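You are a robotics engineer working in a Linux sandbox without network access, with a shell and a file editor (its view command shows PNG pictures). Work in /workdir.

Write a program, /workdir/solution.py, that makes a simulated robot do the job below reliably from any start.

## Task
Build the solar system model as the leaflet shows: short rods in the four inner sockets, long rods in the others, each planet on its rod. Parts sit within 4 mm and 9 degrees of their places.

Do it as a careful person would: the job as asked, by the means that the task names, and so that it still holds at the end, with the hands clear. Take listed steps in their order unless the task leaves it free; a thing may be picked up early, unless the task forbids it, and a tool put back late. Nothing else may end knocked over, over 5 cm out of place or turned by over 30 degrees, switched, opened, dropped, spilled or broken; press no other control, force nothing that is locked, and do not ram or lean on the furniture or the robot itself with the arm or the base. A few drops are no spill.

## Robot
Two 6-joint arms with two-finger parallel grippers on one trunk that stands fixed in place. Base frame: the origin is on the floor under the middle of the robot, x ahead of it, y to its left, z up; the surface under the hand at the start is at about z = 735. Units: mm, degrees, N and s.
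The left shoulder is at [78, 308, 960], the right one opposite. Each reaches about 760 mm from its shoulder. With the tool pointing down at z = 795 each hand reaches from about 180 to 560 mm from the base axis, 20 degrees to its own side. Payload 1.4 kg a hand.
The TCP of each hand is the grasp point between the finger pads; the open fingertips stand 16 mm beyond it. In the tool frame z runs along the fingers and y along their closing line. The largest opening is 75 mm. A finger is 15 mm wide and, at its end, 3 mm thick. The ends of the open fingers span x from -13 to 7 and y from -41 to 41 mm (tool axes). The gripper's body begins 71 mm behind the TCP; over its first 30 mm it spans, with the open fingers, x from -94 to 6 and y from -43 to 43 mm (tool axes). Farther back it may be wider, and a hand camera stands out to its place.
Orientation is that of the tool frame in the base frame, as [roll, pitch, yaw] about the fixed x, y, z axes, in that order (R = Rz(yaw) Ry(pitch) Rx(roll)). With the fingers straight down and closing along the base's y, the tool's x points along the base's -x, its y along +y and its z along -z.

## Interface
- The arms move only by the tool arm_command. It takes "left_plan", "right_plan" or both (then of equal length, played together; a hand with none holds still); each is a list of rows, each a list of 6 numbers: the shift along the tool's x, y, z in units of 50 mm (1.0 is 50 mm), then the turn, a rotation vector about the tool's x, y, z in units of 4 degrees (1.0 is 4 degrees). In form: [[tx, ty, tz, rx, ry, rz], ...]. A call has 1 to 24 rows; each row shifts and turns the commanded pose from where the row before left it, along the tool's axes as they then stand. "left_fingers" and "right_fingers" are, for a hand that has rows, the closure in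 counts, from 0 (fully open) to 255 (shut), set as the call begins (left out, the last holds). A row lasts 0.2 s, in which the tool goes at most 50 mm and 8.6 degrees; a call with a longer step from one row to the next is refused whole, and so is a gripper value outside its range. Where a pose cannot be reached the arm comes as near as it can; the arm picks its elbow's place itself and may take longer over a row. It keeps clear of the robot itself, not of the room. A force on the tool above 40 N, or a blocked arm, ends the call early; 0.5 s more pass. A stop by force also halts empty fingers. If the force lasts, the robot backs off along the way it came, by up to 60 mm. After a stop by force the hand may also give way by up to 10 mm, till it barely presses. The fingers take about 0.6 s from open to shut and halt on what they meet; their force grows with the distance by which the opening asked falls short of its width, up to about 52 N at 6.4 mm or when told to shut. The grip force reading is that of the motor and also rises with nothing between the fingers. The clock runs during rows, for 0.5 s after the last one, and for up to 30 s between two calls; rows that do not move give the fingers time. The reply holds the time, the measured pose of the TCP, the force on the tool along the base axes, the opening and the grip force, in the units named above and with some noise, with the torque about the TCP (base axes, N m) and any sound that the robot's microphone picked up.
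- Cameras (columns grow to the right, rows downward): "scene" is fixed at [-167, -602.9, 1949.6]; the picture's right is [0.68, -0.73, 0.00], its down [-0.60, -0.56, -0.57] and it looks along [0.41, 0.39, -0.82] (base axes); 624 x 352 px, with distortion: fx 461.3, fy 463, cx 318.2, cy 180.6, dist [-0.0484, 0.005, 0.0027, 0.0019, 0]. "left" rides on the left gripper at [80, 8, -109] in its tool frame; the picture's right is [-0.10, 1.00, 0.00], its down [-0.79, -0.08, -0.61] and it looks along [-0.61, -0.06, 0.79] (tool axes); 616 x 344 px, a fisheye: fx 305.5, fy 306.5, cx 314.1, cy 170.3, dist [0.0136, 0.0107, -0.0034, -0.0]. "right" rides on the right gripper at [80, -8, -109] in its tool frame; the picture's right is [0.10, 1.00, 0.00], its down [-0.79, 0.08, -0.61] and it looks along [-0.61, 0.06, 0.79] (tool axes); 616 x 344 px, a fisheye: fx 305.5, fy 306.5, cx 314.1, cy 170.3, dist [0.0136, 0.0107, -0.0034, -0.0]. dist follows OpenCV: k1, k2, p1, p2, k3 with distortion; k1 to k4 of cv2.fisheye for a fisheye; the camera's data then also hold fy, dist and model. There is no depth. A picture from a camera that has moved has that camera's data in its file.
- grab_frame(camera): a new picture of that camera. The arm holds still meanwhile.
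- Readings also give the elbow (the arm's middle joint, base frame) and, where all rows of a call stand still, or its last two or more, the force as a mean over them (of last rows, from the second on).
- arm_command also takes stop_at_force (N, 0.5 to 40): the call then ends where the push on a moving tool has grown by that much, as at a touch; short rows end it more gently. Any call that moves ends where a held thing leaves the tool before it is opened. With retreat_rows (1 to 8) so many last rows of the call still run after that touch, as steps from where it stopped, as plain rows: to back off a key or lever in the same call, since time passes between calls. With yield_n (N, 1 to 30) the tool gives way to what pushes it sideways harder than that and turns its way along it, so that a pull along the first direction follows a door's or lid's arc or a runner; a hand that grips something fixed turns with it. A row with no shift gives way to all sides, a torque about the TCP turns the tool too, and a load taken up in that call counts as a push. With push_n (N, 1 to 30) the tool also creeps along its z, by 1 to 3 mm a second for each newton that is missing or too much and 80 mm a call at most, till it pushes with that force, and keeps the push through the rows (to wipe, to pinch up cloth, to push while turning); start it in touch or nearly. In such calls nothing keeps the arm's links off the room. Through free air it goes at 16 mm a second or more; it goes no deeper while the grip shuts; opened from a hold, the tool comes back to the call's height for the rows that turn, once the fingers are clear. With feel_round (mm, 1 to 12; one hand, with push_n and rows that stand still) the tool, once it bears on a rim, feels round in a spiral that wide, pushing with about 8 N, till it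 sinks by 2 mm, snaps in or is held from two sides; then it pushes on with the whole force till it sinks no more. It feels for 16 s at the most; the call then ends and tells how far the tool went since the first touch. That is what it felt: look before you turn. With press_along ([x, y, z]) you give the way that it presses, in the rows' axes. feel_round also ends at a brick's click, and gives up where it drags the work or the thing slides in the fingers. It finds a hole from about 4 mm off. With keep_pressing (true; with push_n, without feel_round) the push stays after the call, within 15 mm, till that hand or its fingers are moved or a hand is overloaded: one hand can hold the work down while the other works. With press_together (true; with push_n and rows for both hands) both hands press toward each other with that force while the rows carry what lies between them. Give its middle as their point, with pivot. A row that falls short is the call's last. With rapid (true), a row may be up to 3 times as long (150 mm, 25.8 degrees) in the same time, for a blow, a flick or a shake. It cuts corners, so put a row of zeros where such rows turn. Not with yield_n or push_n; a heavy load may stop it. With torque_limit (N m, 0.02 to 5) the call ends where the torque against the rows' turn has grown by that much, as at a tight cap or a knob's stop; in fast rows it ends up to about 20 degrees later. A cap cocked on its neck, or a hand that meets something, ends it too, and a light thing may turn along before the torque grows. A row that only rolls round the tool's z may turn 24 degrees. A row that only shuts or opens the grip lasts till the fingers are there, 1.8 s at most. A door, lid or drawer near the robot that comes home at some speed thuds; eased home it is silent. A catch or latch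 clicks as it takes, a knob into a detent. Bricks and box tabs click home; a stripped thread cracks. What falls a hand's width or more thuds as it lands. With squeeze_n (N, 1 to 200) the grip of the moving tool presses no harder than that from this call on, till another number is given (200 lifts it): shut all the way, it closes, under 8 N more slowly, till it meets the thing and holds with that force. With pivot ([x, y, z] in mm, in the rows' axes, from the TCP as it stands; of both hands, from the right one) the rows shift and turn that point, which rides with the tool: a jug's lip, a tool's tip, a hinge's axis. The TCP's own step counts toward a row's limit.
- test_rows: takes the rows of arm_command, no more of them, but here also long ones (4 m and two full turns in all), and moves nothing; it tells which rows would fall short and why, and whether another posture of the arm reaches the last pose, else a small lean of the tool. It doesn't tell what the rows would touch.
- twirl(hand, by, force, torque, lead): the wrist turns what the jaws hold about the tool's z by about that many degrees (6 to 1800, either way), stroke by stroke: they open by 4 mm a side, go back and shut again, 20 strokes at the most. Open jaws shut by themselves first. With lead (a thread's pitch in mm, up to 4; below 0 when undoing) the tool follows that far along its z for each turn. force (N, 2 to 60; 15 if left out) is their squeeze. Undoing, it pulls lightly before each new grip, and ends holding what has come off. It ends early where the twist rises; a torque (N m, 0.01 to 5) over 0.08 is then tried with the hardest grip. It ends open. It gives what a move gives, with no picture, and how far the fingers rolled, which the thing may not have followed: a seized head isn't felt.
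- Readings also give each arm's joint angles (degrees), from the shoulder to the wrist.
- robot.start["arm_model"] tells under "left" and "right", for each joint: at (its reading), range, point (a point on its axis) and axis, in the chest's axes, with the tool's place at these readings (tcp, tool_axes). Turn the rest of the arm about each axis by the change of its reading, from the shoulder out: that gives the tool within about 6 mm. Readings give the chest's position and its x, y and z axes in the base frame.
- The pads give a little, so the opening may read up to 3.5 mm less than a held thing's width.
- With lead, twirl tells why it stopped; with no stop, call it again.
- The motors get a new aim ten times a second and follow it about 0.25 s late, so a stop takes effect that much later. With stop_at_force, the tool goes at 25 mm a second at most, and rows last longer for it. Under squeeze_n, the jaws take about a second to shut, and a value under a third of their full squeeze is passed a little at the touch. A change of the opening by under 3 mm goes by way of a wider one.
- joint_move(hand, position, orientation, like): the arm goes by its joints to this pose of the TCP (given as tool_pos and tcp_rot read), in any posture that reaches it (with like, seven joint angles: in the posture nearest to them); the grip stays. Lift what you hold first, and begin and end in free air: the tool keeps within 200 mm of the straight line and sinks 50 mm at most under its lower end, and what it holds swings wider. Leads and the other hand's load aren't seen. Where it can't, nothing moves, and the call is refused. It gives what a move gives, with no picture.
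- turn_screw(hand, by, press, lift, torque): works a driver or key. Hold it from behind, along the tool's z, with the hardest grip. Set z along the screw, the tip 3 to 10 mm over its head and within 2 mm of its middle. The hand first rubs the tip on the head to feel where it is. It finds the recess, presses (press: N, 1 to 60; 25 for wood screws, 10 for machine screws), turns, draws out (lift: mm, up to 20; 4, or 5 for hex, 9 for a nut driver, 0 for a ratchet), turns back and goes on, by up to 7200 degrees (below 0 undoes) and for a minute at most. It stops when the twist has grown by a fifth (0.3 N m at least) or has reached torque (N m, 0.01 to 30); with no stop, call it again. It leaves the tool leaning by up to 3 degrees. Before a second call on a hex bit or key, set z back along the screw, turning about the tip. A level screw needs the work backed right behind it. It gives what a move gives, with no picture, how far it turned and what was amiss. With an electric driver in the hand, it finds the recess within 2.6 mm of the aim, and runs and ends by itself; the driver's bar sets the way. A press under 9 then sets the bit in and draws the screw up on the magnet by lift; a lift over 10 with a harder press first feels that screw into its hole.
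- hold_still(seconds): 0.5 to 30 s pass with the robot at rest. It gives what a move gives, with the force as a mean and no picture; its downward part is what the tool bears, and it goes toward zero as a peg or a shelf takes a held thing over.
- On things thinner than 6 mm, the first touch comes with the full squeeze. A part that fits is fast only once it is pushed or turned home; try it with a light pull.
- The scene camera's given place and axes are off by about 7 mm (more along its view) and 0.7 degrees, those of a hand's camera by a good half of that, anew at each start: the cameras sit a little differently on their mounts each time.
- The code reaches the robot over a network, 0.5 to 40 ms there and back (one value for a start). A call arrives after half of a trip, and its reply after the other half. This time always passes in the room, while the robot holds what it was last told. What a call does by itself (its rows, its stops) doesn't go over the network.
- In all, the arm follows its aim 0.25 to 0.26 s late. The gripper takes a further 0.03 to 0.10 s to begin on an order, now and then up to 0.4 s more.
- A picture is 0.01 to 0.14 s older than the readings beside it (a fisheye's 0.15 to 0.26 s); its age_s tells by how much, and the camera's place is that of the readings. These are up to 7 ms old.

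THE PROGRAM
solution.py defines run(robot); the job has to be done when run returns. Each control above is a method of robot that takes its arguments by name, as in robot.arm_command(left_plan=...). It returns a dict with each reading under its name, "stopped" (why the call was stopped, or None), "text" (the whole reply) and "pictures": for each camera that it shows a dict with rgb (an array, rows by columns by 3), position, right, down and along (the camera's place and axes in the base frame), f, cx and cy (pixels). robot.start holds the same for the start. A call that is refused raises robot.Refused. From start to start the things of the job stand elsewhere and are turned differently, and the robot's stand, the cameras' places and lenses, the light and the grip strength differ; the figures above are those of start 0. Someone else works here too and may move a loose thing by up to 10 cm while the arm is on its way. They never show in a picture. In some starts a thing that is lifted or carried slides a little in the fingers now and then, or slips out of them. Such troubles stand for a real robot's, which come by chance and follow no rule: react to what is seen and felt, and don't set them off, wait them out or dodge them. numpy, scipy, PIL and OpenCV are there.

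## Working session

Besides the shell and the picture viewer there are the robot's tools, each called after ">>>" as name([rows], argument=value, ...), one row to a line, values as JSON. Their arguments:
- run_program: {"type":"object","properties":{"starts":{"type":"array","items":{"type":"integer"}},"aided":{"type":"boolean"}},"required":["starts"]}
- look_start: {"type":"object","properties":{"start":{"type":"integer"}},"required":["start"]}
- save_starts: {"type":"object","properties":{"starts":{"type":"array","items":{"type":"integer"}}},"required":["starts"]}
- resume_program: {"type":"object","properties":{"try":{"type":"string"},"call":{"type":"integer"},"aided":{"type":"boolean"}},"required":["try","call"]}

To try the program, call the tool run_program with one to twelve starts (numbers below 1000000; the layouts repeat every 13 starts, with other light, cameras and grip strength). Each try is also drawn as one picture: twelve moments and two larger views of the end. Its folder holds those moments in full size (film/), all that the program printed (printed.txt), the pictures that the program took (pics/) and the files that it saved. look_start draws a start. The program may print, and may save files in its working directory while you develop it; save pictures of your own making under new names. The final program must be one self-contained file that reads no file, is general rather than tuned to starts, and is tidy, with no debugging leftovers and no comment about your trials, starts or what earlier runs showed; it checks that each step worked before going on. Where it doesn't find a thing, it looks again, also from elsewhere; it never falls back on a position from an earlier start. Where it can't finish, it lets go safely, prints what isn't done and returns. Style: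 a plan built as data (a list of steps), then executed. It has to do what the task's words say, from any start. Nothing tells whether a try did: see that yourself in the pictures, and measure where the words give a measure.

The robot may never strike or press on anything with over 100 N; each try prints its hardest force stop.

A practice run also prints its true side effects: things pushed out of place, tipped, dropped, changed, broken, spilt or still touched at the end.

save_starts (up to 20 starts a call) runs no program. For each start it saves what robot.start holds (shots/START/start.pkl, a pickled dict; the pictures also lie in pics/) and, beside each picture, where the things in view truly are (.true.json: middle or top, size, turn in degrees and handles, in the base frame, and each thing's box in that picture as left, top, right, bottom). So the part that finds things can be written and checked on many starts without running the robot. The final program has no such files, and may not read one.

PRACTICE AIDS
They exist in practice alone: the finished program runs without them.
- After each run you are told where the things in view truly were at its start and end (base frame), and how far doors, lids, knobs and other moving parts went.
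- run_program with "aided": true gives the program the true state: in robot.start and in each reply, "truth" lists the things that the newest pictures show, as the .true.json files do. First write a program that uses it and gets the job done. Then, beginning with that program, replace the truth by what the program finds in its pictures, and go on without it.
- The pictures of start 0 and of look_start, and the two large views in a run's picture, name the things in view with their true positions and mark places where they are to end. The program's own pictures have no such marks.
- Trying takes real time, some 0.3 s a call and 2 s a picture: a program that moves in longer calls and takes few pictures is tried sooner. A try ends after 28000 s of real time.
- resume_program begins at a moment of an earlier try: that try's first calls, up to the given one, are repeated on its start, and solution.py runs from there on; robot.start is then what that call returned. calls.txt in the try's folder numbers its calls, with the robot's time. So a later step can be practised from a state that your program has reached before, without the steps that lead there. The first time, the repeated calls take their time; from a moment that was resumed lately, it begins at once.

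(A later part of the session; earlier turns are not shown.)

```bash
cd /workdir; cat dev/base0.py dev/lib.py dev/r1.py dev/r2.py dev/m2.py dev/f2.py dev/p3.py; cat tt.py
```

```text
import numpy as np, pickle, time, cv2
from scipy.spatial.transform import Rotation as Ro
def rot(v): return cv2.Rodrigues(np.asarray(v,float))[0]
def rotvec(R): return Ro.from_matrix(R).as_rotvec()
def pose(r,h):
    return np.array(r[h+'_tool_pos'],float), Ro.from_euler('xyz',r[h+'_tcp_rot'],degrees=True).as_matrix()
def tool(yaw,pitch,roll=0):
    return Ro.from_euler('z',yaw,degrees=True).as_matrix()@Ro.from_euler('y',-pitch,degrees=True).as_matrix()@np.diag([-1.,1,-1])@Ro.from_euler('z',roll,degrees=True).as_matrix()
def rows(p0,R0,p1,R1,step=30,ang=6):
    rv=Ro.from_matrix(R0.T@R1).as_rotvec()
    n=int(max(1,np.ceil(np.linalg.norm(p1-p0)/step),np.ceil(np.degrees(np.linalg.norm(rv))/ang)))
    out=[];R=R0
    for i in range(n):
        out.append([*(R.T@(p1-p0)/n/50),*(np.degrees(rv)/n/4)])
        R=R@Ro.from_rotvec(rv/n).as_matrix()
    return [[float(v) for v in r] for r in out]
class D:
    def __init__(s,robot):
        s.robot=robot; s.r=robot.start; s.cmd={h:pose(s.r,h) for h in('left','right')}; s.LOG=[]; s.truth=s.r.get('truth')
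    def go(s,h,p,R=None,step=30,hold=0,**k):
        p=np.array(p,float)
        if R is None: R=s.cmd[h][1]
        rw=rows(*s.cmd[h],p,R,step)+[[0.]*6]*hold
        for i in range(0,len(rw),24):
            s.r=s.robot.arm_command(**{h+'_plan':rw[i:i+24]},**k)
        s.cmd[h]=(p,R)
        pp,RR=pose(s.r,h); print(s.r['time'],h,p.round(1),'err',(pp-p).round(1),np.degrees(rotvec(RR@R.T)).round(1),s.r[h+'_force'],s.r[h+'_gripper_width'],s.r['stopped'],s.extra())
        return s.r
    def extra(s):
        return [l for l in s.r['text'].split('\n') if not l.startswith(('time','left_','right_','chest','right joints','left joints'))]
    def snap(s,h,tag=''):
        r=s.robot.grab_frame(camera=h)
        s.truth=r.get('truth')
        s.LOG.append(dict(hand=h,tag=tag,pic=r['pictures'][h],truth=s.truth,read={k:v for k,v in s.r.items() if k not in('text','truth','pictures')})); return r['pictures'][h]
    def find(s,name): return [t for t in s.truth if name in t['name']]
    def save(s): pickle.dump(dict(start=s.robot.start,log=s.LOG),open('log.pkl','wb'))
_out=open('out.txt','w')
def print(*a):
    _out.write(' '.join(str(x) for x in a)+'\n'); _out.flush()
import glob,pickle,sys,os
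_g=globals()
for f in sorted(glob.glob('/workdir/src/[a-y]_*.py')):
    exec(compile(open(f).read(),f,'exec'),_g)
np.set_printoptions(precision=2,suppress=True,linewidth=170)
def load(p): return pickle.load(open(p,'rb'))
def show(pic,pts,s=2,gain=1.3,cols=((0,255,0),(0,0,255),(255,0,255),(255,255,0))):
    im=cv2.resize(np.clip(pic.rgb[...,::-1]*gain,0,255).astype('uint8'),None,fx=s,fy=s,interpolation=cv2.INTER_CUBIC)
    for P,c in zip(pts,cols):
        for p in np.asarray(P).reshape(-1,2):
            if np.all(np.abs(p)<5000): cv2.circle(im,tuple(int(round(v)) for v in ((p+0.5)*s-0.5)*16),16,c,-1,cv2.LINE_AA,4)
    return im
def grid(ims,cols,out='/workdir/v/a.png'):
    ims=list(ims)
    while len(ims)%cols: ims.append(ims[0]*0)
    cv2.imwrite(out,np.vstack([np.hstack(ims[i:i+cols]) for i in range(0,len(ims),cols)]))
from lib import *
D=load('dev/poses.pkl'); MO=load('dev/mounts.pkl')
def readpose(r,h): return frame(from_euler(r[h+'_tcp_rot']),r[h+'_tool_pos'])
def calib(st,verbose=False):
    s=load(f'shots/{st}/start.pkl')
    E=Estimate({h:Chain(s['arm_model'][h],np.array([0,0,960.])) for h in HANDS})
    for h in HANDS: E.mount[h]=shifted(MO[st,h],[-.8,0,1.5])
    for d in D:
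        if d['st']!=st: continue
        h=d['h']; rd=readpose(d['read'],h); q=d['read'][h+'_joint angles']
        if (st,h)==(0,'left') and q[1] in(68.1,32.8): continue
        if not E.knows('base'): E.put('base',d['B'])
        E.moved(h,rd); pose,H=E.expected(h,rd,'base')
        tcp=inv(E.mount[h])[:3,3]; e=carry(d['T']@inv(pose),tcp)-tcp
        if verbose: print(h,d['tag'].ljust(5),e,np.degrees(gap(d['T'],pose)[3:]))
        E.update(h,rd,'base',Fit(d['T'],1,[1],d['info']))
    return E
if __name__=='__main__':
    E=calib(5,True); print(E.fixture('base')[:2,3])
    ims=[]
    for st in (0,5):
        E=calib(st); L=load(f'runs/005_start{st}/log.pkl')['log']
        c=E.fixture('base')[:2,3]; print(c)
        acc=[]
        g=np.mgrid[-330:270:1.,-420:530:1.]; P=np.stack([c[0]-g[0],c[1]-g[1],g[0]*0+743],-1)
        for e in L:
            if e['tag']: continue
            h=e['hand']; p=Picture(e['pic']); p.pose=E.true_tool(h,readpose(e['read'],h))[0]@E.mount[h]
            px=p.project(P); im=p.sample(px); ok=p.inside(px)&((px[...,1]<125)|(px[...,0]<90)|(px[...,0]>520)|((px[...,0]>245)&(px[...,0]<370)&(px[...,1]<260)))
            im[~ok]=np.nan; acc.append(im)
        ims.append(np.nan_to_num(np.nanmedian(acc,0))[...,::-1].astype('uint8'))
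    grid(ims,2)
from lib import *
from r1 import calib,readpose
def plate(eye,hx,hy,top,n=24):
    out=[]
    for k,(d,h,l) in enumerate(((np.array([1.,0,0]),hx,hy),(np.array([-1.,0,0]),hx,hy),(np.array([0,1.,0]),hy,hx),(np.array([0,-1.,0]),hy,hx))):
        t=np.cross(UP,d)*(l-2); z=0 if eye@d>h else top
        out.append(segment(d*h-t+UP*z,d*h+t+UP*z,d,int(round(l/30))*6,8+k))
    return out
def rack(eye,p):
    os_=plate(eye,p[0],p[1],p[2]); sol=[]
    for i,(x,y) in enumerate(itertools.product((-90,-30,30,90),(-30,30))):
        os_+=[o.flipped() for o in post_outline(eye,[x,y,p[2]],[x,y,p[3]],p[4],20,4,i)]
        sol.append((np.array([x,y,p[3]]),np.array([x,y,68 if x<0 else 103]),5.))
    o=joined(os_); return o,~hidden(eye,o.points,sol)
def tray(eye,p):
    os_=plate(eye,p[0],p[1],8)
    for i in range(8):
        x,y=p[6+2*i:8+2*i]
        os_+=[o.flipped() for o in post_outline(eye,[x,y,8],[x,y,p[2]],p[3],20,2,i)[:2]]
        os_+=[o.flipped() for o in post_outline(eye,[x,y,p[2]+3],[x,y,p[4]],p[5],10,2,i)[1:]]
    o=joined(os_); return o,np.ones(len(o),bool)
def leaf(eye,p):
    w,z0,dx,dz=p; a=np.array([0,w,z0]); b=np.array([0,-w,z0]); u=np.array([dx,0,dz])
    o=joined([segment(a,b,-u,50,0),segment(a+u,b+u,u,40,1),segment(a,a+u,[0,1,0],40,2),segment(b,b+u,[0,-1,0],40,3)])
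    return o,np.ones(len(o),bool)
def cool(p): return -chroma(cv2.GaussianBlur(p.rgb,(0,0),.7))[...,0]/0.4
def pale(p): return np.log(cv2.GaussianBlur(p.rgb,(0,0),.7)[...,2]+10)/0.3
ims=[]
for name,fn,par0,lk,place in (('rack',rack,[118,54,8,22,7.],cool,{0:(-14,232,3),5:(17,228,-1)}),
   ('tray',tray,[150,80,16,7,24,3.5]+[v for x in(-117,-39,39,117) for v in(x,-44,x,44)],cool,{0:(-37,-305,-4),5:(14,-305,-1)}),
   ('leaf',leaf,[210,3,150,256.],pale,{0:(196,8,-4),5:(230,-148,-1)})):
  for st in(0,5):
    par=np.array(par0,float)
    E=calib(st); c=E.fixture('base')[:3,3]; x,y,a=place[st]; W=frame(turn(UP,a),c+[x,y,0]); data=[]
    for run in('005','004'):
      es=load(f'runs/{run}_start{st}/log.pkl')['log']
      for h in HANDS:
        ee=[e for e in es if e['hand']==h and not e['tag']]
        mx=np.max([e['pic']['rgb'].max(2) for e in ee],0)
        blocked=cv2.dilate(cv2.morphologyEx((cv2.GaussianBlur(mx,(0,0),1)<100).astype('uint8'),cv2.MORPH_OPEN,np.ones((3,3))),np.ones((9,9))).astype('float32')
        for e in ee[:10 if run=='005' else 5]:
            p=Picture(e['pic']); p.pose=E.true_tool(h,readpose(e['read'],h))[0]@E.mount[h]
            data.append(dict(p=p,like=lk(p),blocked=blocked,d=np.zeros(6)))
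    n=len(par); w3=np.zeros(3)
    def pose(d,w3,dd): return inv(nudged(d['p'].pose,dd))@nudged(W,np.array([w3[0],w3[1],0,0,0,w3[2]]))
    for reach in ([20,14] if name=='leaf' else [])+[8,6,4,3,2,2,2]:
        N=n+3+6*len(data); H=np.zeros((N,N)); g=np.zeros(N); res=[]
        for k,d in enumerate(data):
            p=d['p']; T=pose(d,w3,d['d']); eye=inv(T)[:3,3]; o,kp=fn(eye,par)
            found,px,nr,seen=find_edges(p,T,Outline(o.points,o.tangents,o.outward,np.arange(len(o)))[kp],reach,d['like'],d['blocked']); d['px']=px; d['mp']=p.pixels(carry(T,o.points[kp]))
            s=slice(n+3+6*k,n+9+6*k); pr=1/np.array([1.5]*3+[.004]*3)**2; H[s,s]+=np.diag(pr); g[s]-=pr*d['d']
            if len(px)<10: continue
            Q=found.points; P=carry(T,Q); miss=np.sum((px-p.pixels(P))*nr,1); sl=pixel_slopes(p,P,nr); J=np.zeros((len(P),N)); ok=True
            for j in range(n):
                q=par.copy(); q[j]+=1e-5; o3=fn(eye,q)[0]
                if len(o3)!=len(o): ok=False;break
                J[:,j]=np.sum(sl*((o3.points-o.points)[found.part]/1e-5@T[:3,:3].T),1)
            if not ok: continue
            for j in range(3): J[:,n+j]=np.sum(sl*(carry(pose(d,w3+np.eye(3)[j]*1e-5,d['d']),Q)-P),1)/1e-5
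            for j in range(6): J[:,s.start+j]=np.sum(sl*(carry(pose(d,w3,d['d']+np.eye(6)[j]*1e-5),Q)-P),1)/1e-5
            sc=max(.7,reach/2); w=(1+(miss/sc)**2)**-2/sc**2; H+=J.T@(J*w[:,None]); g+=J.T@(w*miss); res+=list(miss)
        pr=np.ones(n)*.01
        if name=='rack': pr[2]=1e4
        if name=='leaf': pr[1]=1e4
        H[:n,:n]+=np.diag(pr); g[:n]+=pr*(par0-par)
        x=np.linalg.solve(H,g); par+=x[:n]; w3+=x[n:n+3]
        for k,d in enumerate(data): d['d']+=x[n+3+6*k:n+9+6*k]
    print(name,st,par,w3*[1,1,57.3],np.median(np.abs(res)),len(res))
    d=max(data,key=lambda d:len(d['px'])); ims.append(show(d['p'],[d['mp'],d['px']],1.4))
grid(ims,2)
from lib import *
from scipy.optimize import least_squares
S=np.array([[-16,56],[-41,-55],[-78,16],[32,-83],[62,79],[104,-34],[-84,93],[-34,-129]],float)@turn(UP,3)[:2,:2]
par=np.concatenate([S.ravel(),[14,30,8,32,30,140]])
def outline(eye,par):
    S=par[:16].reshape(8,2); top,st,sr,sunr,sunz,R=par[16:]
    os_=[circle([0,0,top],UP,R,200,8),ball_outline(eye,np.array([0,0,sunz]),sunr,60,9).flipped()]
    for i,s in enumerate(S):
        os_+= [o.flipped() for o in post_outline(eye,[*s,top],[*s,st],sr,24,5,i)]
    return joined(os_)
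def vis(eye,par):
    o=outline(eye,par); top,st,sr,sunr,sunz,R=par[16:]
    c=np.array([0,0,sunz])
    k=~(hidden(eye,o.points,[(c,c,sunr+2)])&(o.part!=9))&(o.points[:,2]>=top-0.01)
    return o,k
def blue(p):
    c=chroma(cv2.GaussianBlur(p.rgb,(0,0),0.7))[...,0]
    ref=np.percentile(c,8)
    return np.clip(1.5-(c-ref)/0.25,0,1).astype('float32')
def fingers(p):
    g=cv2.GaussianBlur(p.rgb,(0,0),1.5); c=chroma(g)
    return g.max(2)
data=[]
for st in (0,5,7):
    L=load(f'runs/004_start{st}/log.pkl')
    b=[t for t in L['start']['truth'] if 'base' in t['name']][0]
    B=frame(turn(UP,b['yaw']+90),[*b['centre'][:2],735])
    for h in('left','right'):
        es=[e for e in L['log'] if e['hand']==h]
        mx=np.max([e['pic']['rgb'].max(2) for e in es],0)
        blocked=cv2.dilate(cv2.morphologyEx((cv2.GaussianBlur(mx,(0,0),1)<105).astype('uint8'),cv2.MORPH_OPEN,np.ones((3,3))),np.ones((9,9))).astype('float32')
        for e in es:
            p=Picture(e['pic']); like=blue(p)
            G=inv(p.given)@B
            best=None
            def of(eye):
                o,k=vis(eye,par); return o[k]
            # shift by sun
            c=chroma(p.rgb)[...,0]; m=(c>1.5)&(p.rgb[...,0]>70)
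            n,lab,stt,cen=cv2.connectedComponentsWithStats(m.astype('uint8')); j=1+np.argmax(stt[1:,4])
            G0=frame(swing(carry(G,[0,0,32]),p.rays(cen[j])),[0,0,0])@G
            f=fit_pose(p,G0,np.diag([15,15,15,.07,.07,.07])**2,of,[24,16,12,8,6,4,3,2],like,blocked)
            data.append(dict(st=st,h=h,e=e,p=p,like=like,blocked=blocked,T=f.pose,B=B,share=f.share))
print(np.array([d['share'] for d in data]))
for it in range(5):
    obs=[]
    for d in data:
        def of(eye):
            o,k=vis(eye,par); return o[k]
        f=fit_pose(d['p'],d['T'],np.diag([15,15,15,.07,.07,.07])**2,of,[6,4,3,2],d['like'],d['blocked']); d['T']=f.pose; d['share']=f.share; d['fit']=f
    H=np.zeros((22,22)); g=np.zeros(22); res=[]
    for d in data:
        if d['share']<0.3: continue
        p=d['p'];T=d['T'];eye=inv(T)[:3,3]
        o,k=vis(eye,par); o2=Outline(o.points,o.tangents,o.outward,np.arange(len(o)))[k]
        found,px,nr,seen=find_edges(p,T,o2,5 if it<2 else 2.5,d['like'],d['blocked'])
        P=carry(T,found.points); miss=np.sum((px-p.pixels(P))*nr,1); sl=pixel_slopes(p,P,nr)
        J=np.hstack([sl,np.cross(P-T[:3,3],sl)]); K=[]
        ok=True
        for j in range(22):
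            q=par.copy(); q[j]+=1e-4; o3=outline(eye,q)
            if len(o3)!=len(o): ok=False;break
            K.append(np.sum(sl*(((o3.points-o.points)[found.part]/1e-4)@T[:3,:3].T),1))
        if not ok: continue
        K=np.array(K).T; w=1/(1+(miss/(2 if it<2 else .6))**2)**2
        A=np.linalg.inv(J.T@(J*w[:,None])); C=K.T@(J*w[:,None])
        H+=K.T@(K*w[:,None])-C@A@C.T; g+=K.T@(w*miss)-C@A@(J.T@(w*miss)); res+=list(miss)
    H+=np.eye(22)*1e-2; H[21,21]+=1e9
    a=np.zeros(22); a[19]=a[20]=1; H+=1e6*np.outer(a,a); g+=1e6*a*(62-a@par)
    a=np.zeros(22); a[:16]=(par[:16].reshape(8,2)@[[0,1],[-1,0]]).ravel(); H+=np.outer(a,a)
    par+=np.linalg.solve(H,g); print(par[16:],np.median(np.abs(res)),np.mean([d['share'] for d in data]))
S=par[:16].reshape(8,2); print(S, np.hypot(*S.T), np.degrees(np.arctan2(S[:,1],S[:,0])))
print(np.array([d['share'] for d in data]))
pickle.dump([dict(st=d['st'],h=d['h'],read=d['e']['read'],tag=d['e']['tag'],given=d['p'].given,T=d['T'],B=d['B'],share=d['share'],info=d['fit'].information) for d in data],open('dev/poses.pkl','wb'))
ims=[]
for d in data[::23]:
    o,k=vis(inv(d['T'])[:3,3],par); found,px,nr,seen=find_edges(d['p'],d['T'],o[k],2,d['like'],d['blocked'])
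    ims.append(show(d['p'],[px],1.5))
grid(ims,2)
from lib import *
from scipy.optimize import least_squares
# finger polyline (for the +y finger; y measured from the inner face)
names=['innerback','innertip','outertip','kink','corner','foot']
V0=np.array([[-36,0,-30],[-11,0,10],[7,2.7,14],[7,7.2,-13],[7,23.5,-52],[7,23.5,-63]],float)
groups={}
for st in range(13):
    s=load(f'shots/{st}/start.pkl')
    for h in('left','right'):
        groups[st,h]=[(Picture(s['pictures'][h]),frame(from_euler(s[h+'_tcp_rot']),s[h+'_tool_pos']),s[h+'_gripper_width'])]
for st in (0,5):
    for e in load(f'runs/005_start{st}/log.pkl')['log']:
        h=e['hand'];r=e['read']
        if e['tag']=='finger': groups[st,h].append((Picture(e['pic']),frame(from_euler(r[h+'_tcp_rot']),r[h+'_tool_pos']),r[h+'_gripper_width']))
for h in('left','right'):
    Ms=[inv(T)@p.given for (st,hh),g in groups.items() if hh==h for p,T,w in g[1:]]
    print(h,np.mean(Ms,0)[:3].round(4).tolist()); 
    if h=='left': ML=Ms[0]
    else: MR=Ms[0]
NOM={'left':ML,'right':MR}
def outl(V,w):
    os_=[]
    for sg in(1,-1):
        Q=(V+[0,w/2,0])*[1,sg,1]
        def seg(a,b,o,n,part,lo=0.06,hi=0.94): return segment(a+lo*(b-a),a+hi*(b-a),np.array(o)*[1,sg,1],n,part)
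        os_+=[seg(Q[1],Q[0],[0,-1,0],24,0,0.05,0.95),seg(Q[2],Q[3],[0,1,0],12,1),seg(Q[3],Q[4],[0,1,0],20,2),seg(Q[4],Q[5],[0,1,0],10,3,.15,.85),
              seg(Q[2]-[0,2.5*sg,0],Q[2],[0,0,1],3,4,.2,.7)]
    return joined(os_)
def dark(p):
    g=np.log(cv2.GaussianBlur(p.rgb,(0,0),0.7).max(2)+10); return (-g/0.6).astype('float32')
V=V0.copy(); T={k:inv(NOM[k[1]]) for k in groups}
like={id(p):dark(p) for g in groups.values() for p,_,_ in g}
for it,reach in enumerate([20,14,10,8,6,6,4,4,3,3,2,2]):
    obs={}
    for k,g in groups.items():
        obs[k]=[]
        for p,_,w in g:
            o=outl(V,w); o=Outline(o.points,o.tangents,o.outward,np.arange(len(o)))
            f,px,nr,seen=find_edges(p,T[k],o,reach,like[id(p)])
            obs[k].append((p,w,f.part,px,nr))
    keys=list(groups); n=18+6*len(keys)
    for inner in range(3):
        H=np.zeros((n,n)); gg=np.zeros(n); res=[]
        for ki,k in enumerate(keys):
            for p,w,idx,px,nr in obs[k]:
                o=outl(V,w); P=carry(T[k],o.points[idx]); miss=np.sum((px-p.pixels(P))*nr,1); sl=pixel_slopes(p,P,nr)
                J=np.zeros((len(P),n)); J[:,18+6*ki:24+6*ki]=np.hstack([sl,np.cross(P,sl)])
                for j in range(18):
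                    q=V.copy(); q.flat[j]+=1; J[:,j]=np.sum(sl*((outl(q,w).points-o.points)[idx]@T[k][:3,:3].T),1)
                sc=max(reach/3,.7); wt=(1+(miss/sc)**2)**-2/sc**2
                H+=J.T@(J*wt[:,None]); gg+=J.T@(wt*miss); res+=list(miss)
            d=gap(T[k]@NOM[k[1]],np.eye(4)); pr=1/np.array([2.5]*3+[.005]*3)**2
            s=slice(18+6*ki,24+6*ki); H[s,s]+=np.diag(pr); gg[s]-=pr*d
        pr=np.ones((6,3))*1e-2; pr[:2,1]=1; pr[[0,1,5],2]=1e3; pr=pr.ravel()
        H[:18,:18]+=np.diag(pr); gg[:18]+=pr*(V0-V).ravel()
        x=np.linalg.solve(H,gg); V+=x[:18].reshape(6,3)
        for ki,k in enumerate(keys): d=x[18+6*ki:24+6*ki]; T[k]=frame(rot(d[3:]),d[:3])@T[k]
    it>9 and print(reach,np.median(np.abs(res)),len(res))
print(V)
ds=np.array([gap(inv(T[k]),NOM[k[1]])*[1,1,1,57.3,57.3,57.3] for k in keys]); print(ds.mean(0),ds.std(0))
for k,d in zip(keys,ds):
    if k[0] in(0,5,7): print(k,d)
pickle.dump({k:inv(T[k]) for k in keys},open('dev/mounts.pkl','wb'))
ims=[]
for k,i in(((0,'right'),0),((0,'right'),2),((5,'left'),1),((5,'right'),3)):
    p,w,idx,px,nr=obs[k][i]
    ims.append(show(p,[p.pixels(carry(T[k],outl(V,w).points)),px],2)[200:620,200:1050])
grid(ims,2)
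def run(robot):
    d=D(robot)
    b=np.array(d.find('base')[0]['centre']); b[2]=750
    rods=np.mean([t['centre'] for t in d.find('rod')],0); rods[2]=750
    tray=b+[-20,-290,0]
    rng=np.random.default_rng(int(b[0]))
    for h,sy,tg in(('right',-300,tray),('left',300,rods)):
        o='left' if h=='right' else 'right'
        d.go(o,[300,-sy*1.4,1000],tool(0,0))
        d.go(h,[480,-330,900] if h=='right' else [b[0]+130,b[1]+150,960],tool(0,5 if h=='right' else 35))
        for f in (85,170,228,0):
            d.go(h,d.cmd[h][0],hold=3,**{h+'_fingers':f}); d.snap(h,'finger')
        az=np.degrees(np.arctan2(tg[1]-sy,tg[0]-60))
        n=0
        while n<10:
            pitch=rng.uniform(-10,30); yaw=az+rng.uniform(-60,60); roll=rng.uniform(-10,10)
            R=tool(yaw,pitch,roll)
            dist=rng.uniform(220,340)
            look=R@np.array([-0.45,0,0.89])
            cam=tg+np.array([*rng.uniform(-80,80,2),0])-look*dist
            p=cam-R@np.array([80,0,-109.])
            if p[2]<(880 if h=='left' else 840) or cam[2]<900: continue
            t=robot.test_rows(**{h+'_plan':rows(*d.cmd[h],p,R)[:24]})
            if 'every row' not in t['text']: print(p.round(),pitch,yaw,t['text']); continue
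            d.go(h,p,R,hold=1); d.snap(h); n+=1
        d.go(h,[300,sy*1.4,1000],tool(0,0))
    d.save()
import json,sys,pickle
def truth(i):
    d={}
    for c in ['scene','right','left']:
        for t in json.load(open(f'shots/{i}/pics/000_{c}.true.json'))['things']:
            d[(t['name'],tuple(t['centre']))]=t
    return [d[k] for k in sorted(d)]
if __name__=='__main__':
  for i in map(int,sys.argv[1:]):
    s=pickle.load(open(f'shots/{i}/start.pkl','rb'))
    print('--',i,s['left_tool_pos'],s['right_tool_pos'],s['pictures']['scene']['position'],s['chest position'])
    for t in truth(i):
        if 'rod' in t['name'] and i>1: continue
        print('  ',t['name'][:14].ljust(14),t['centre'],t['size'],t['yaw'],t['tilt'],t['foot_top_z'],{k:v for k,v in t.items() if k not in('name','centre','size','yaw','tilt','foot_top_z','box')} or '')
```

View /workdir/start0/pics/000_scene.png

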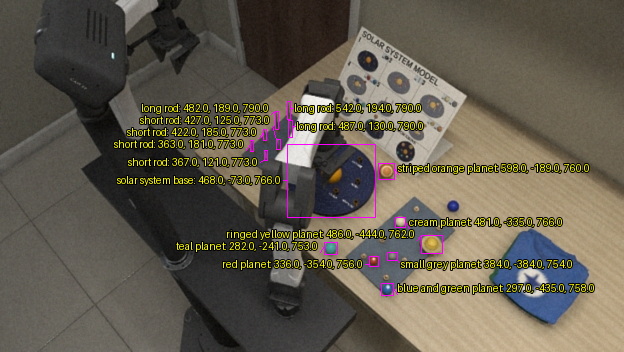

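```bash
cd /workdir; python3 tt.py 0 1 2 3 4 5 6 7 8 9 10 11 12 | cut -c1-150; ls runs/005_start0 runs/005_start0/pics | head -50; cat mont.py
```

```text
-- 0 [290.6, 424.3, 1019.1] [293.6, -157.7, 1021.4] [-167.  -602.9 1949.6] [-0.1, 0.1, 960.2]
   blue and green [297.0, -435.0, 758.0] [32.0, 32.0, 30.0] -39.0 0 [743.0, 773.0] 
   cream planet   [481.0, -335.0, 766.0] [31.0, 31.0, 29.0] -94.0 0 [751.0, 780.0] 
   long rod       [482.0, 189.0, 790.0] [8.0, 8.0, 95.0] -86.0 0 [743.0, 838.0] 
   long rod       [487.0, 130.0, 790.0] [8.0, 8.0, 95.0] -86.0 0 [743.0, 838.0] 
   long rod       [542.0, 194.0, 790.0] [8.0, 8.0, 95.0] -86.0 0 [743.0, 838.0] 
   long rod       [546.0, 134.0, 790.0] [8.0, 8.0, 95.0] -86.0 0 [743.0, 838.0] 
   red planet     [336.0, -354.0, 756.0] [27.0, 27.0, 25.0] 4.0 0 [743.0, 768.0] 
   ringed yellow  [486.0, -444.0, 762.0] [58.0, 58.0, 39.0] 90.0 0 [743.0, 782.0] 
   short rod      [363.0, 181.0, 773.0] [8.0, 8.0, 60.0] -86.0 0 [743.0, 803.0] 
   short rod      [367.0, 121.0, 773.0] [8.0, 8.0, 60.0] -86.0 0 [743.0, 803.0] 
   short rod      [422.0, 185.0, 773.0] [8.0, 8.0, 60.0] -86.0 0 [743.0, 803.0] 
   short rod      [427.0, 125.0, 773.0] [8.0, 8.0, 60.0] -86.0 0 [743.0, 803.0] 
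   small grey pla [384.0, -384.0, 754.0] [24.0, 24.0, 22.0] -58.0 0 [743.0, 765.0] 
   solar system b [468.0, -73.0, 766.0] [280.0, 280.0, 62.0] -87.0 0 [735.0, 797.0] 
   striped orange [598.0, -189.0, 760.0] [50.0, 50.0, 49.0] -19.0 41 [718.0, 801.0] 
   teal planet    [282.0, -241.0, 753.0] [37.0, 37.0, 36.0] 5.0 0 [735.0, 771.0] 
-- 1 [221.7, 509.7, 988.4] [271.5, -20.1, 960.1] [ 223.5 -152.4 1804.7] [-0.2, 0.0, 960.0]
   blue and green [345.0, -194.0, 758.0] [32.0, 32.0, 30.0] -71.0 0 [743.0, 773.0] 
   cream planet   [678.0, -149.0, 750.0] [31.0, 31.0, 29.0] 117.0 0 [735.0, 764.0] 
   long rod       [540.0, 329.0, 790.0] [8.0, 8.0, 95.0] -92.0 0 [743.0, 838.0] 
   long rod       [542.0, 389.0, 790.0] [8.0, 8.0, 95.0] -92.0 0 [743.0, 838.0] 
   long rod       [600.0, 327.0, 790.0] [8.0, 8.0, 95.0] -92.0 0 [743.0, 838.0] 
   long rod       [602.0, 387.0, 790.0] [8.0, 8.0, 95.0] -92.0 0 [743.0, 838.0] 
   red planet     [372.0, -45.0, 747.0] [27.0, 27.0, 25.0] -19.0 155 [729.0, 766.0] 
   ringed yellow  [631.0, -284.0, 754.0] [58.0, 58.0, 39.0] 77.0 0 [735.0, 774.0] 
   short rod      [420.0, 332.0, 773.0] [8.0, 8.0, 60.0] -92.0 0 [743.0, 803.0] 
   short rod      [422.0, 392.0, 773.0] [8.0, 8.0, 60.0] -92.0 0 [743.0, 803.0] 
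   short rod      [480.0, 330.0, 773.0] [8.0, 8.0, 60.0] -92.0 0 [743.0, 803.0] 
   short rod      [482.0, 390.0, 773.0] [8.0, 8.0, 60.0] -92.0 0 [743.0, 803.0] 
   small grey pla [364.0, -242.0, 754.0] [24.0, 24.0, 22.0] 11.0 0 [743.0, 765.0] 
   solar system b [501.0, 130.0, 766.0] [280.0, 280.0, 62.0] -94.0 0 [735.0, 797.0] 
   striped orange [572.0, -113.0, 768.0] [50.0, 50.0, 49.0] 31.0 0 [743.0, 792.0] 
   teal planet    [411.0, -180.0, 761.0] [37.0, 37.0, 36.0] -112.0 0 [743.0, 779.0] 
-- 2 [298.6, 148.4, 981.1] [285.2, -433.3, 957.0] [ -70.6 1295.1 1777.9] [0.2, -0.2, 959.8]
   blue and green [361.0, -216.0, 758.0] [32.0, 32.0, 30.0] 127.0 0 [743.0, 773.0] 
   cream planet   [647.0, -233.0, 750.0] [31.0, 31.0, 29.0] -51.0 0 [735.0, 764.0] 
   red planet     [323.0, -120.0, 748.0] [27.0, 27.0, 25.0] -81.0 0 [735.0, 760.0] 
   ringed yellow  [535.0, -339.0, 754.0] [58.0, 58.0, 39.0] 45.0 0 [735.0, 774.0] 
   small grey pla [343.0, -299.0, 754.0] [24.0, 24.0, 22.0] 41.0 0 [743.0, 765.0] 
   solar system b [464.0, 70.0, 766.0] [280.0, 280.0, 62.0] -95.0 0 [735.0, 797.0] 
   striped orange [545.0, -146.0, 768.0] [50.0, 50.0, 49.0] 75.0 0 [743.0, 792.0] 
   teal planet    [397.0, -155.0, 761.0] [37.0, 37.0, 36.0] -151.0 0 [743.0, 779.0] 
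-- 3 [270.1, 286.8, 1008.2] [302.7, -392.7, 985.2] [ -14.1  892.1 2245.7] [0.0, 0.1, 960.0]
   blue and green [280.0, -170.0, 750.0] [32.0, 32.0, 30.0] -171.0 0 [735.0, 765.0] 
   cream planet   [537.0, -300.0, 750.0] [31.0, 31.0, 29.0] -107.0 0 [735.0, 764.0] 
   red planet     [336.0, -181.0, 756.0] [27.0, 27.0, 25.0] -148.0 0 [743.0, 768.0] 
   ringed yellow  [463.0, -107.0, 763.0] [58.0, 58.0, 39.0] 12.0 39 [725.0, 801.0] 
   small grey pla [277.0, -1.0, 746.0] [24.0, 24.0, 22.0] -135.0 0 [735.0, 757.0] 
   solar system b [474.0, 104.0, 766.0] [280.0, 280.0, 62.0] -90.0 0 [735.0, 797.0] 
   striped orange [628.0, -228.0, 760.0] [50.0, 50.0, 49.0] -164.0 0 [735.0, 784.0] 
   teal planet    [376.0, -349.0, 753.0] [37.0, 37.0, 36.0] 125.0 46 [723.0, 784.0] 
-- 4 [251.6, 477.4, 981.4] [272.6, -447.5, 956.6] [ 307.8  691.5 1578.8] [0.0, 0.0, 960.1]
   blue and green [351.0, -245.0, 758.0] [32.0, 32.0, 30.0] -106.0 0 [743.0, 773.0] 
   cream planet   [713.0, -221.0, 750.0] [31.0, 31.0, 29.0] 120.0 62 [724.0, 776.0] 
   red planet     [365.0, -191.0, 756.0] [27.0, 27.0, 25.0] -83.0 0 [743.0, 768.0] 
   ringed yellow  [525.0, -263.0, 762.0] [58.0, 58.0, 39.0] -171.0 0 [743.0, 782.0] 
   small grey pla [464.0, -382.0, 746.0] [24.0, 24.0, 22.0] -17.0 0 [735.0, 757.0] 
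   solar system b [496.0, 3.0, 766.0] [280.0, 280.0, 62.0] -99.0 0 [735.0, 797.0] 
   striped orange [632.0, -372.0, 760.0] [50.0, 50.0, 49.0] 149.0 0 [735.0, 784.0] 
   teal planet    [406.0, -391.0, 753.0] [37.0, 37.0, 36.0] -76.0 0 [735.0, 771.0] 
-- 5 [311.7, 111.1, 960.1] [302.5, -138.8, 993.9] [  93.2 -899.5 1244.8] [-0.1, -0.0, 960.0]
   blue and green [251.0, -348.0, 758.0] [32.0, 32.0, 30.0] -19.0 0 [743.0, 773.0] 
   cream planet   [415.0, -252.0, 758.0] [31.0, 31.0, 29.0] -170.0 0 [743.0, 772.0] 
   red planet     [230.0, -257.0, 748.0] [27.0, 27.0, 25.0] 143.0 0 [735.0, 760.0] 
   ringed yellow  [494.0, -445.0, 754.0] [58.0, 58.0, 39.0] 169.0 0 [735.0, 774.0] 
   small grey pla [282.0, -437.0, 746.0] [24.0, 24.0, 22.0] 73.0 0 [735.0, 757.0] 
   solar system b [374.0, -17.0, 766.0] [280.0, 280.0, 62.0] -91.0 0 [735.0, 797.0] 
   striped orange [509.0, -277.0, 776.0] [50.0, 50.0, 49.0] -90.0 0 [751.0, 800.0] 
   teal planet    [337.0, -258.0, 761.0] [37.0, 37.0, 36.0] 6.0 0 [743.0, 779.0] 
-- 6 [337.5, 205.5, 958.8] [354.1, -172.4, 959.2] [ 339.4  735.4 1401.1] [-0.1, -0.0, 960.0]
   blue and green [216.0, -293.0, 758.0] [32.0, 32.0, 30.0] 140.0 0 [743.0, 773.0] 
   cream planet   [385.0, -196.0, 758.0] [31.0, 31.0, 29.0] -86.0 0 [743.0, 772.0] 
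   red planet     [174.0, -238.0, 748.0] [27.0, 27.0, 25.0] 161.0 0 [735.0, 760.0] 
   ringed yellow  [387.0, -389.0, 754.0] [58.0, 58.0, 39.0] -65.0 0 [735.0, 774.0] 
   small grey pla [223.0, -379.0, 746.0] [24.0, 24.0, 22.0] 52.0 0 [735.0, 757.0] 
   solar system b [363.0, 22.0, 766.0] [280.0, 280.0, 62.0] -91.0 0 [735.0, 797.0] 
   striped orange [512.0, -391.0, 760.0] [50.0, 50.0, 49.0] 135.0 0 [735.0, 784.0] 
   teal planet    [259.0, -223.0, 761.0] [37.0, 37.0, 36.0] 28.0 0 [743.0, 779.0] 
-- 7 [314.9, 240.4, 1007.2] [316.9, -99.7, 959.5] [  107.  -1168.7  1100.2] [-0.0, 0.1, 960.0]
   blue and green [219.0, -297.0, 750.0] [32.0, 32.0, 30.0] -176.0 154 [728.0, 772.0] 
   cream planet   [560.0, -236.0, 750.0] [31.0, 31.0, 29.0] -106.0 0 [735.0, 764.0] 
   red planet     [259.0, -175.0, 756.0] [27.0, 27.0, 25.0] -55.0 0 [743.0, 768.0] 
   ringed yellow  [433.0, -263.0, 770.0] [58.0, 58.0, 39.0] -90.0 0 [751.0, 790.0] 
   small grey pla [278.0, -353.0, 746.0] [24.0, 24.0, 22.0] -32.0 0 [735.0, 757.0] 
   solar system b [411.0, 51.0, 766.0] [280.0, 280.0, 62.0] -91.0 0 [735.0, 797.0] 
   striped orange [472.0, -156.0, 768.0] [50.0, 50.0, 49.0] 47.0 0 [743.0, 792.0] 
   teal planet    [338.0, -152.0, 761.0] [37.0, 37.0, 36.0] -169.0 0 [743.0, 779.0] 
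-- 8 [232.6, 492.3, 1011.8] [266.8, -64.2, 989.4] [  -46.2 -1321.3  1802.2] [-0.0, 0.1, 960.0]
   blue and green [258.0, -270.0, 758.0] [32.0, 32.0, 30.0] 107.0 0 [743.0, 773.0] 
   cream planet   [564.0, -257.0, 750.0] [31.0, 31.0, 29.0] 72.0 0 [735.0, 764.0] 
   red planet     [232.0, -333.0, 748.0] [27.0, 27.0, 25.0] -59.0 0 [735.0, 760.0] 
   ringed yellow  [542.0, -334.0, 754.0] [58.0, 58.0, 39.0] -6.0 0 [735.0, 774.0] 
   small grey pla [309.0, -222.0, 754.0] [24.0, 24.0, 22.0] 30.0 0 [743.0, 765.0] 
   solar system b [406.0, 79.0, 766.0] [280.0, 280.0, 62.0] -93.0 0 [735.0, 797.0] 
   striped orange [541.0, -152.0, 768.0] [50.0, 50.0, 49.0] -178.0 0 [743.0, 792.0] 
   teal planet    [250.0, -120.0, 753.0] [37.0, 37.0, 36.0] 129.0 0 [735.0, 771.0] 
-- 9 [330.3, 215.7, 998.2] [279.9, -439.6, 956.7] [ 114.7  727.  1378.4] [-0.0, 0.2, 959.9]
   blue and green [260.0, -320.0, 750.0] [32.0, 32.0, 30.0] 78.0 0 [735.0, 765.0] 
   cream planet   [523.0, -282.0, 758.0] [31.0, 31.0, 29.0] 26.0 0 [743.0, 772.0] 
   red planet     [258.0, -204.0, 756.0] [27.0, 27.0, 25.0] 140.0 0 [743.0, 768.0] 
   ringed yellow  [525.0, -356.0, 754.0] [58.0, 58.0, 39.0] 13.0 0 [735.0, 774.0] 
   small grey pla [233.0, -258.0, 746.0] [24.0, 24.0, 22.0] -129.0 0 [735.0, 757.0] 
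   solar system b [412.0, 37.0, 766.0] [280.0, 280.0, 62.0] -90.0 0 [735.0, 797.0] 
   striped orange [509.0, -177.0, 776.0] [50.0, 50.0, 49.0] -90.0 0 [751.0, 800.0] 
   teal planet    [354.0, -146.0, 761.0] [37.0, 37.0, 36.0] -2.0 0 [743.0, 779.0] 
-- 10 [325.3, 81.1, 959.2] [304.1, -134.6, 988.7] [  -5.5 -891.9 1132.2] [-0.1, -0.1, 960.0]
   blue and green [255.0, -317.0, 758.0] [32.0, 32.0, 30.0] -113.0 0 [743.0, 773.0] 
   cream planet   [408.0, -214.0, 750.0] [31.0, 31.0, 29.0] 67.0 0 [735.0, 764.0] 
   red planet     [227.0, -237.0, 748.0] [27.0, 27.0, 25.0] -147.0 0 [735.0, 760.0] 
   ringed yellow  [455.0, -459.0, 754.0] [58.0, 58.0, 39.0] 167.0 0 [735.0, 774.0] 
   small grey pla [322.0, -444.0, 746.0] [24.0, 24.0, 22.0] 78.0 0 [735.0, 757.0] 
   solar system b [409.0, -24.0, 766.0] [280.0, 280.0, 62.0] -91.0 0 [735.0, 797.0] 
   striped orange [526.0, -300.0, 768.0] [50.0, 50.0, 49.0] -179.0 0 [743.0, 792.0] 
   teal planet    [352.0, -301.0, 761.0] [37.0, 37.0, 36.0] -137.0 0 [743.0, 779.0] 
-- 11 [303.4, 545.7, 959.6] [276.8, -441.4, 956.9] [  43.5 -457.  1645.1] [-0.3, -0.0, 959.9]
   blue and green [360.0, -175.0, 750.0] [32.0, 32.0, 30.0] 5.0 0 [735.0, 765.0] 
   cream planet   [543.0, -392.0, 750.0] [31.0, 31.0, 29.0] 31.0 0 [735.0, 764.0] 
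   red planet     [297.0, -396.0, 748.0] [27.0, 27.0, 25.0] -100.0 0 [735.0, 760.0] 
   ringed yellow  [480.0, -275.0, 762.0] [58.0, 58.0, 39.0] 31.0 0 [743.0, 782.0] 
   small grey pla [377.0, -285.0, 754.0] [24.0, 24.0, 22.0] -95.0 0 [743.0, 765.0] 
   solar system b [459.0, 21.0, 766.0] [280.0, 280.0, 62.0] -87.0 0 [735.0, 797.0] 
   striped orange [559.0, -227.0, 776.0] [50.0, 50.0, 49.0] -90.0 0 [751.0, 800.0] 
   teal planet    [362.0, -394.0, 753.0] [37.0, 37.0, 36.0] -57.0 0 [735.0, 771.0] 
-- 12 [342.3, 196.1, 958.8] [323.3, -81.4, 959.3] [ 168.8 -836.  1132.5] [-0.2, 0.1, 960.1]
   blue and green [246.0, -329.0, 750.0] [32.0, 32.0, 30.0] -99.0 0 [735.0, 765.0] 
   cream planet   [456.0, -254.0, 758.0] [31.0, 31.0, 29.0] -179.0 0 [743.0, 772.0] 
   red planet     [292.0, -154.0, 756.0] [27.0, 27.0, 25.0] -26.0 0 [743.0, 768.0] 
   ringed yellow  [531.0, -297.0, 762.0] [58.0, 58.0, 39.0] -135.0 0 [743.0, 782.0] 
   small grey pla [237.0, -80.0, 746.0] [24.0, 24.0, 22.0] -82.0 0 [735.0, 757.0] 
   solar system b [416.0, 64.0, 766.0] [280.0, 280.0, 62.0] -89.0 0 [735.0, 797.0] 
   striped orange [576.0, -106.0, 759.0] [50.0, 50.0, 49.0] 142.0 106 [719.0, 799.0] 
   teal planet    [305.0, -248.0, 761.0] [37.0, 37.0, 36.0] -169.0 0 [743.0, 779.0] 
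runs/005_start0:
calls.txt
film
film.png
log.pkl
out.txt
pics
printed.txt
solution.py

runs/005_start0/pics:
000_left.json
000_left.png
000_right.json
000_right.png
000_scene.json
000_scene.png
004_right.json
004_right.png
007_right.json
007_right.png
009_right.json
009_right.png
011_right.json
011_right.png
015_right.json
015_right.png
018_right.json
018_right.png
021_right.json
021_right.png
025_right.json
025_right.png
028_right.json
028_right.png
031_right.json
031_right.png
035_right.json
035_right.png
038_right.json
038_right.png
042_right.json
042_right.png
045_right.json
045_right.png
052_left.json
052_left.png
054_left.json
054_left.png
056_left.json
import cv2,sys,numpy as np,os
def mont(files,out,cols=2,s=1.5):
    ims=[]
    for f in files:
        im=cv2.imread(f)[:344,:616]
        im=cv2.resize(im,None,fx=s,fy=s,interpolation=cv2.INTER_CUBIC)
        cv2.putText(im,os.path.basename(f),(5,15),0,0.5,(0,255,255),1)
        ims.append(im)
    while len(ims)%cols: ims.append(ims[0]*0)
    cv2.imwrite(out,np.vstack([np.hstack(ims[i:i+cols]) for i in range(0,len(ims),cols)]))
if __name__=='__main__':
    mont(sys.argv[3:],'v/m.png',int(sys.argv[1]),float(sys.argv[2]))
```

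```bash
cd /workdir; python3 mont.py 2 1.5 runs/005_start0/pics/015_right.png runs/005_start0/pics/025_right.png $(ls runs/005_start0/pics/*left.png | sed -n '7p;9p') $(ls runs/004_start5/pics/*right.png | sed -n '3p;12p')
```

```text
(no output)
```

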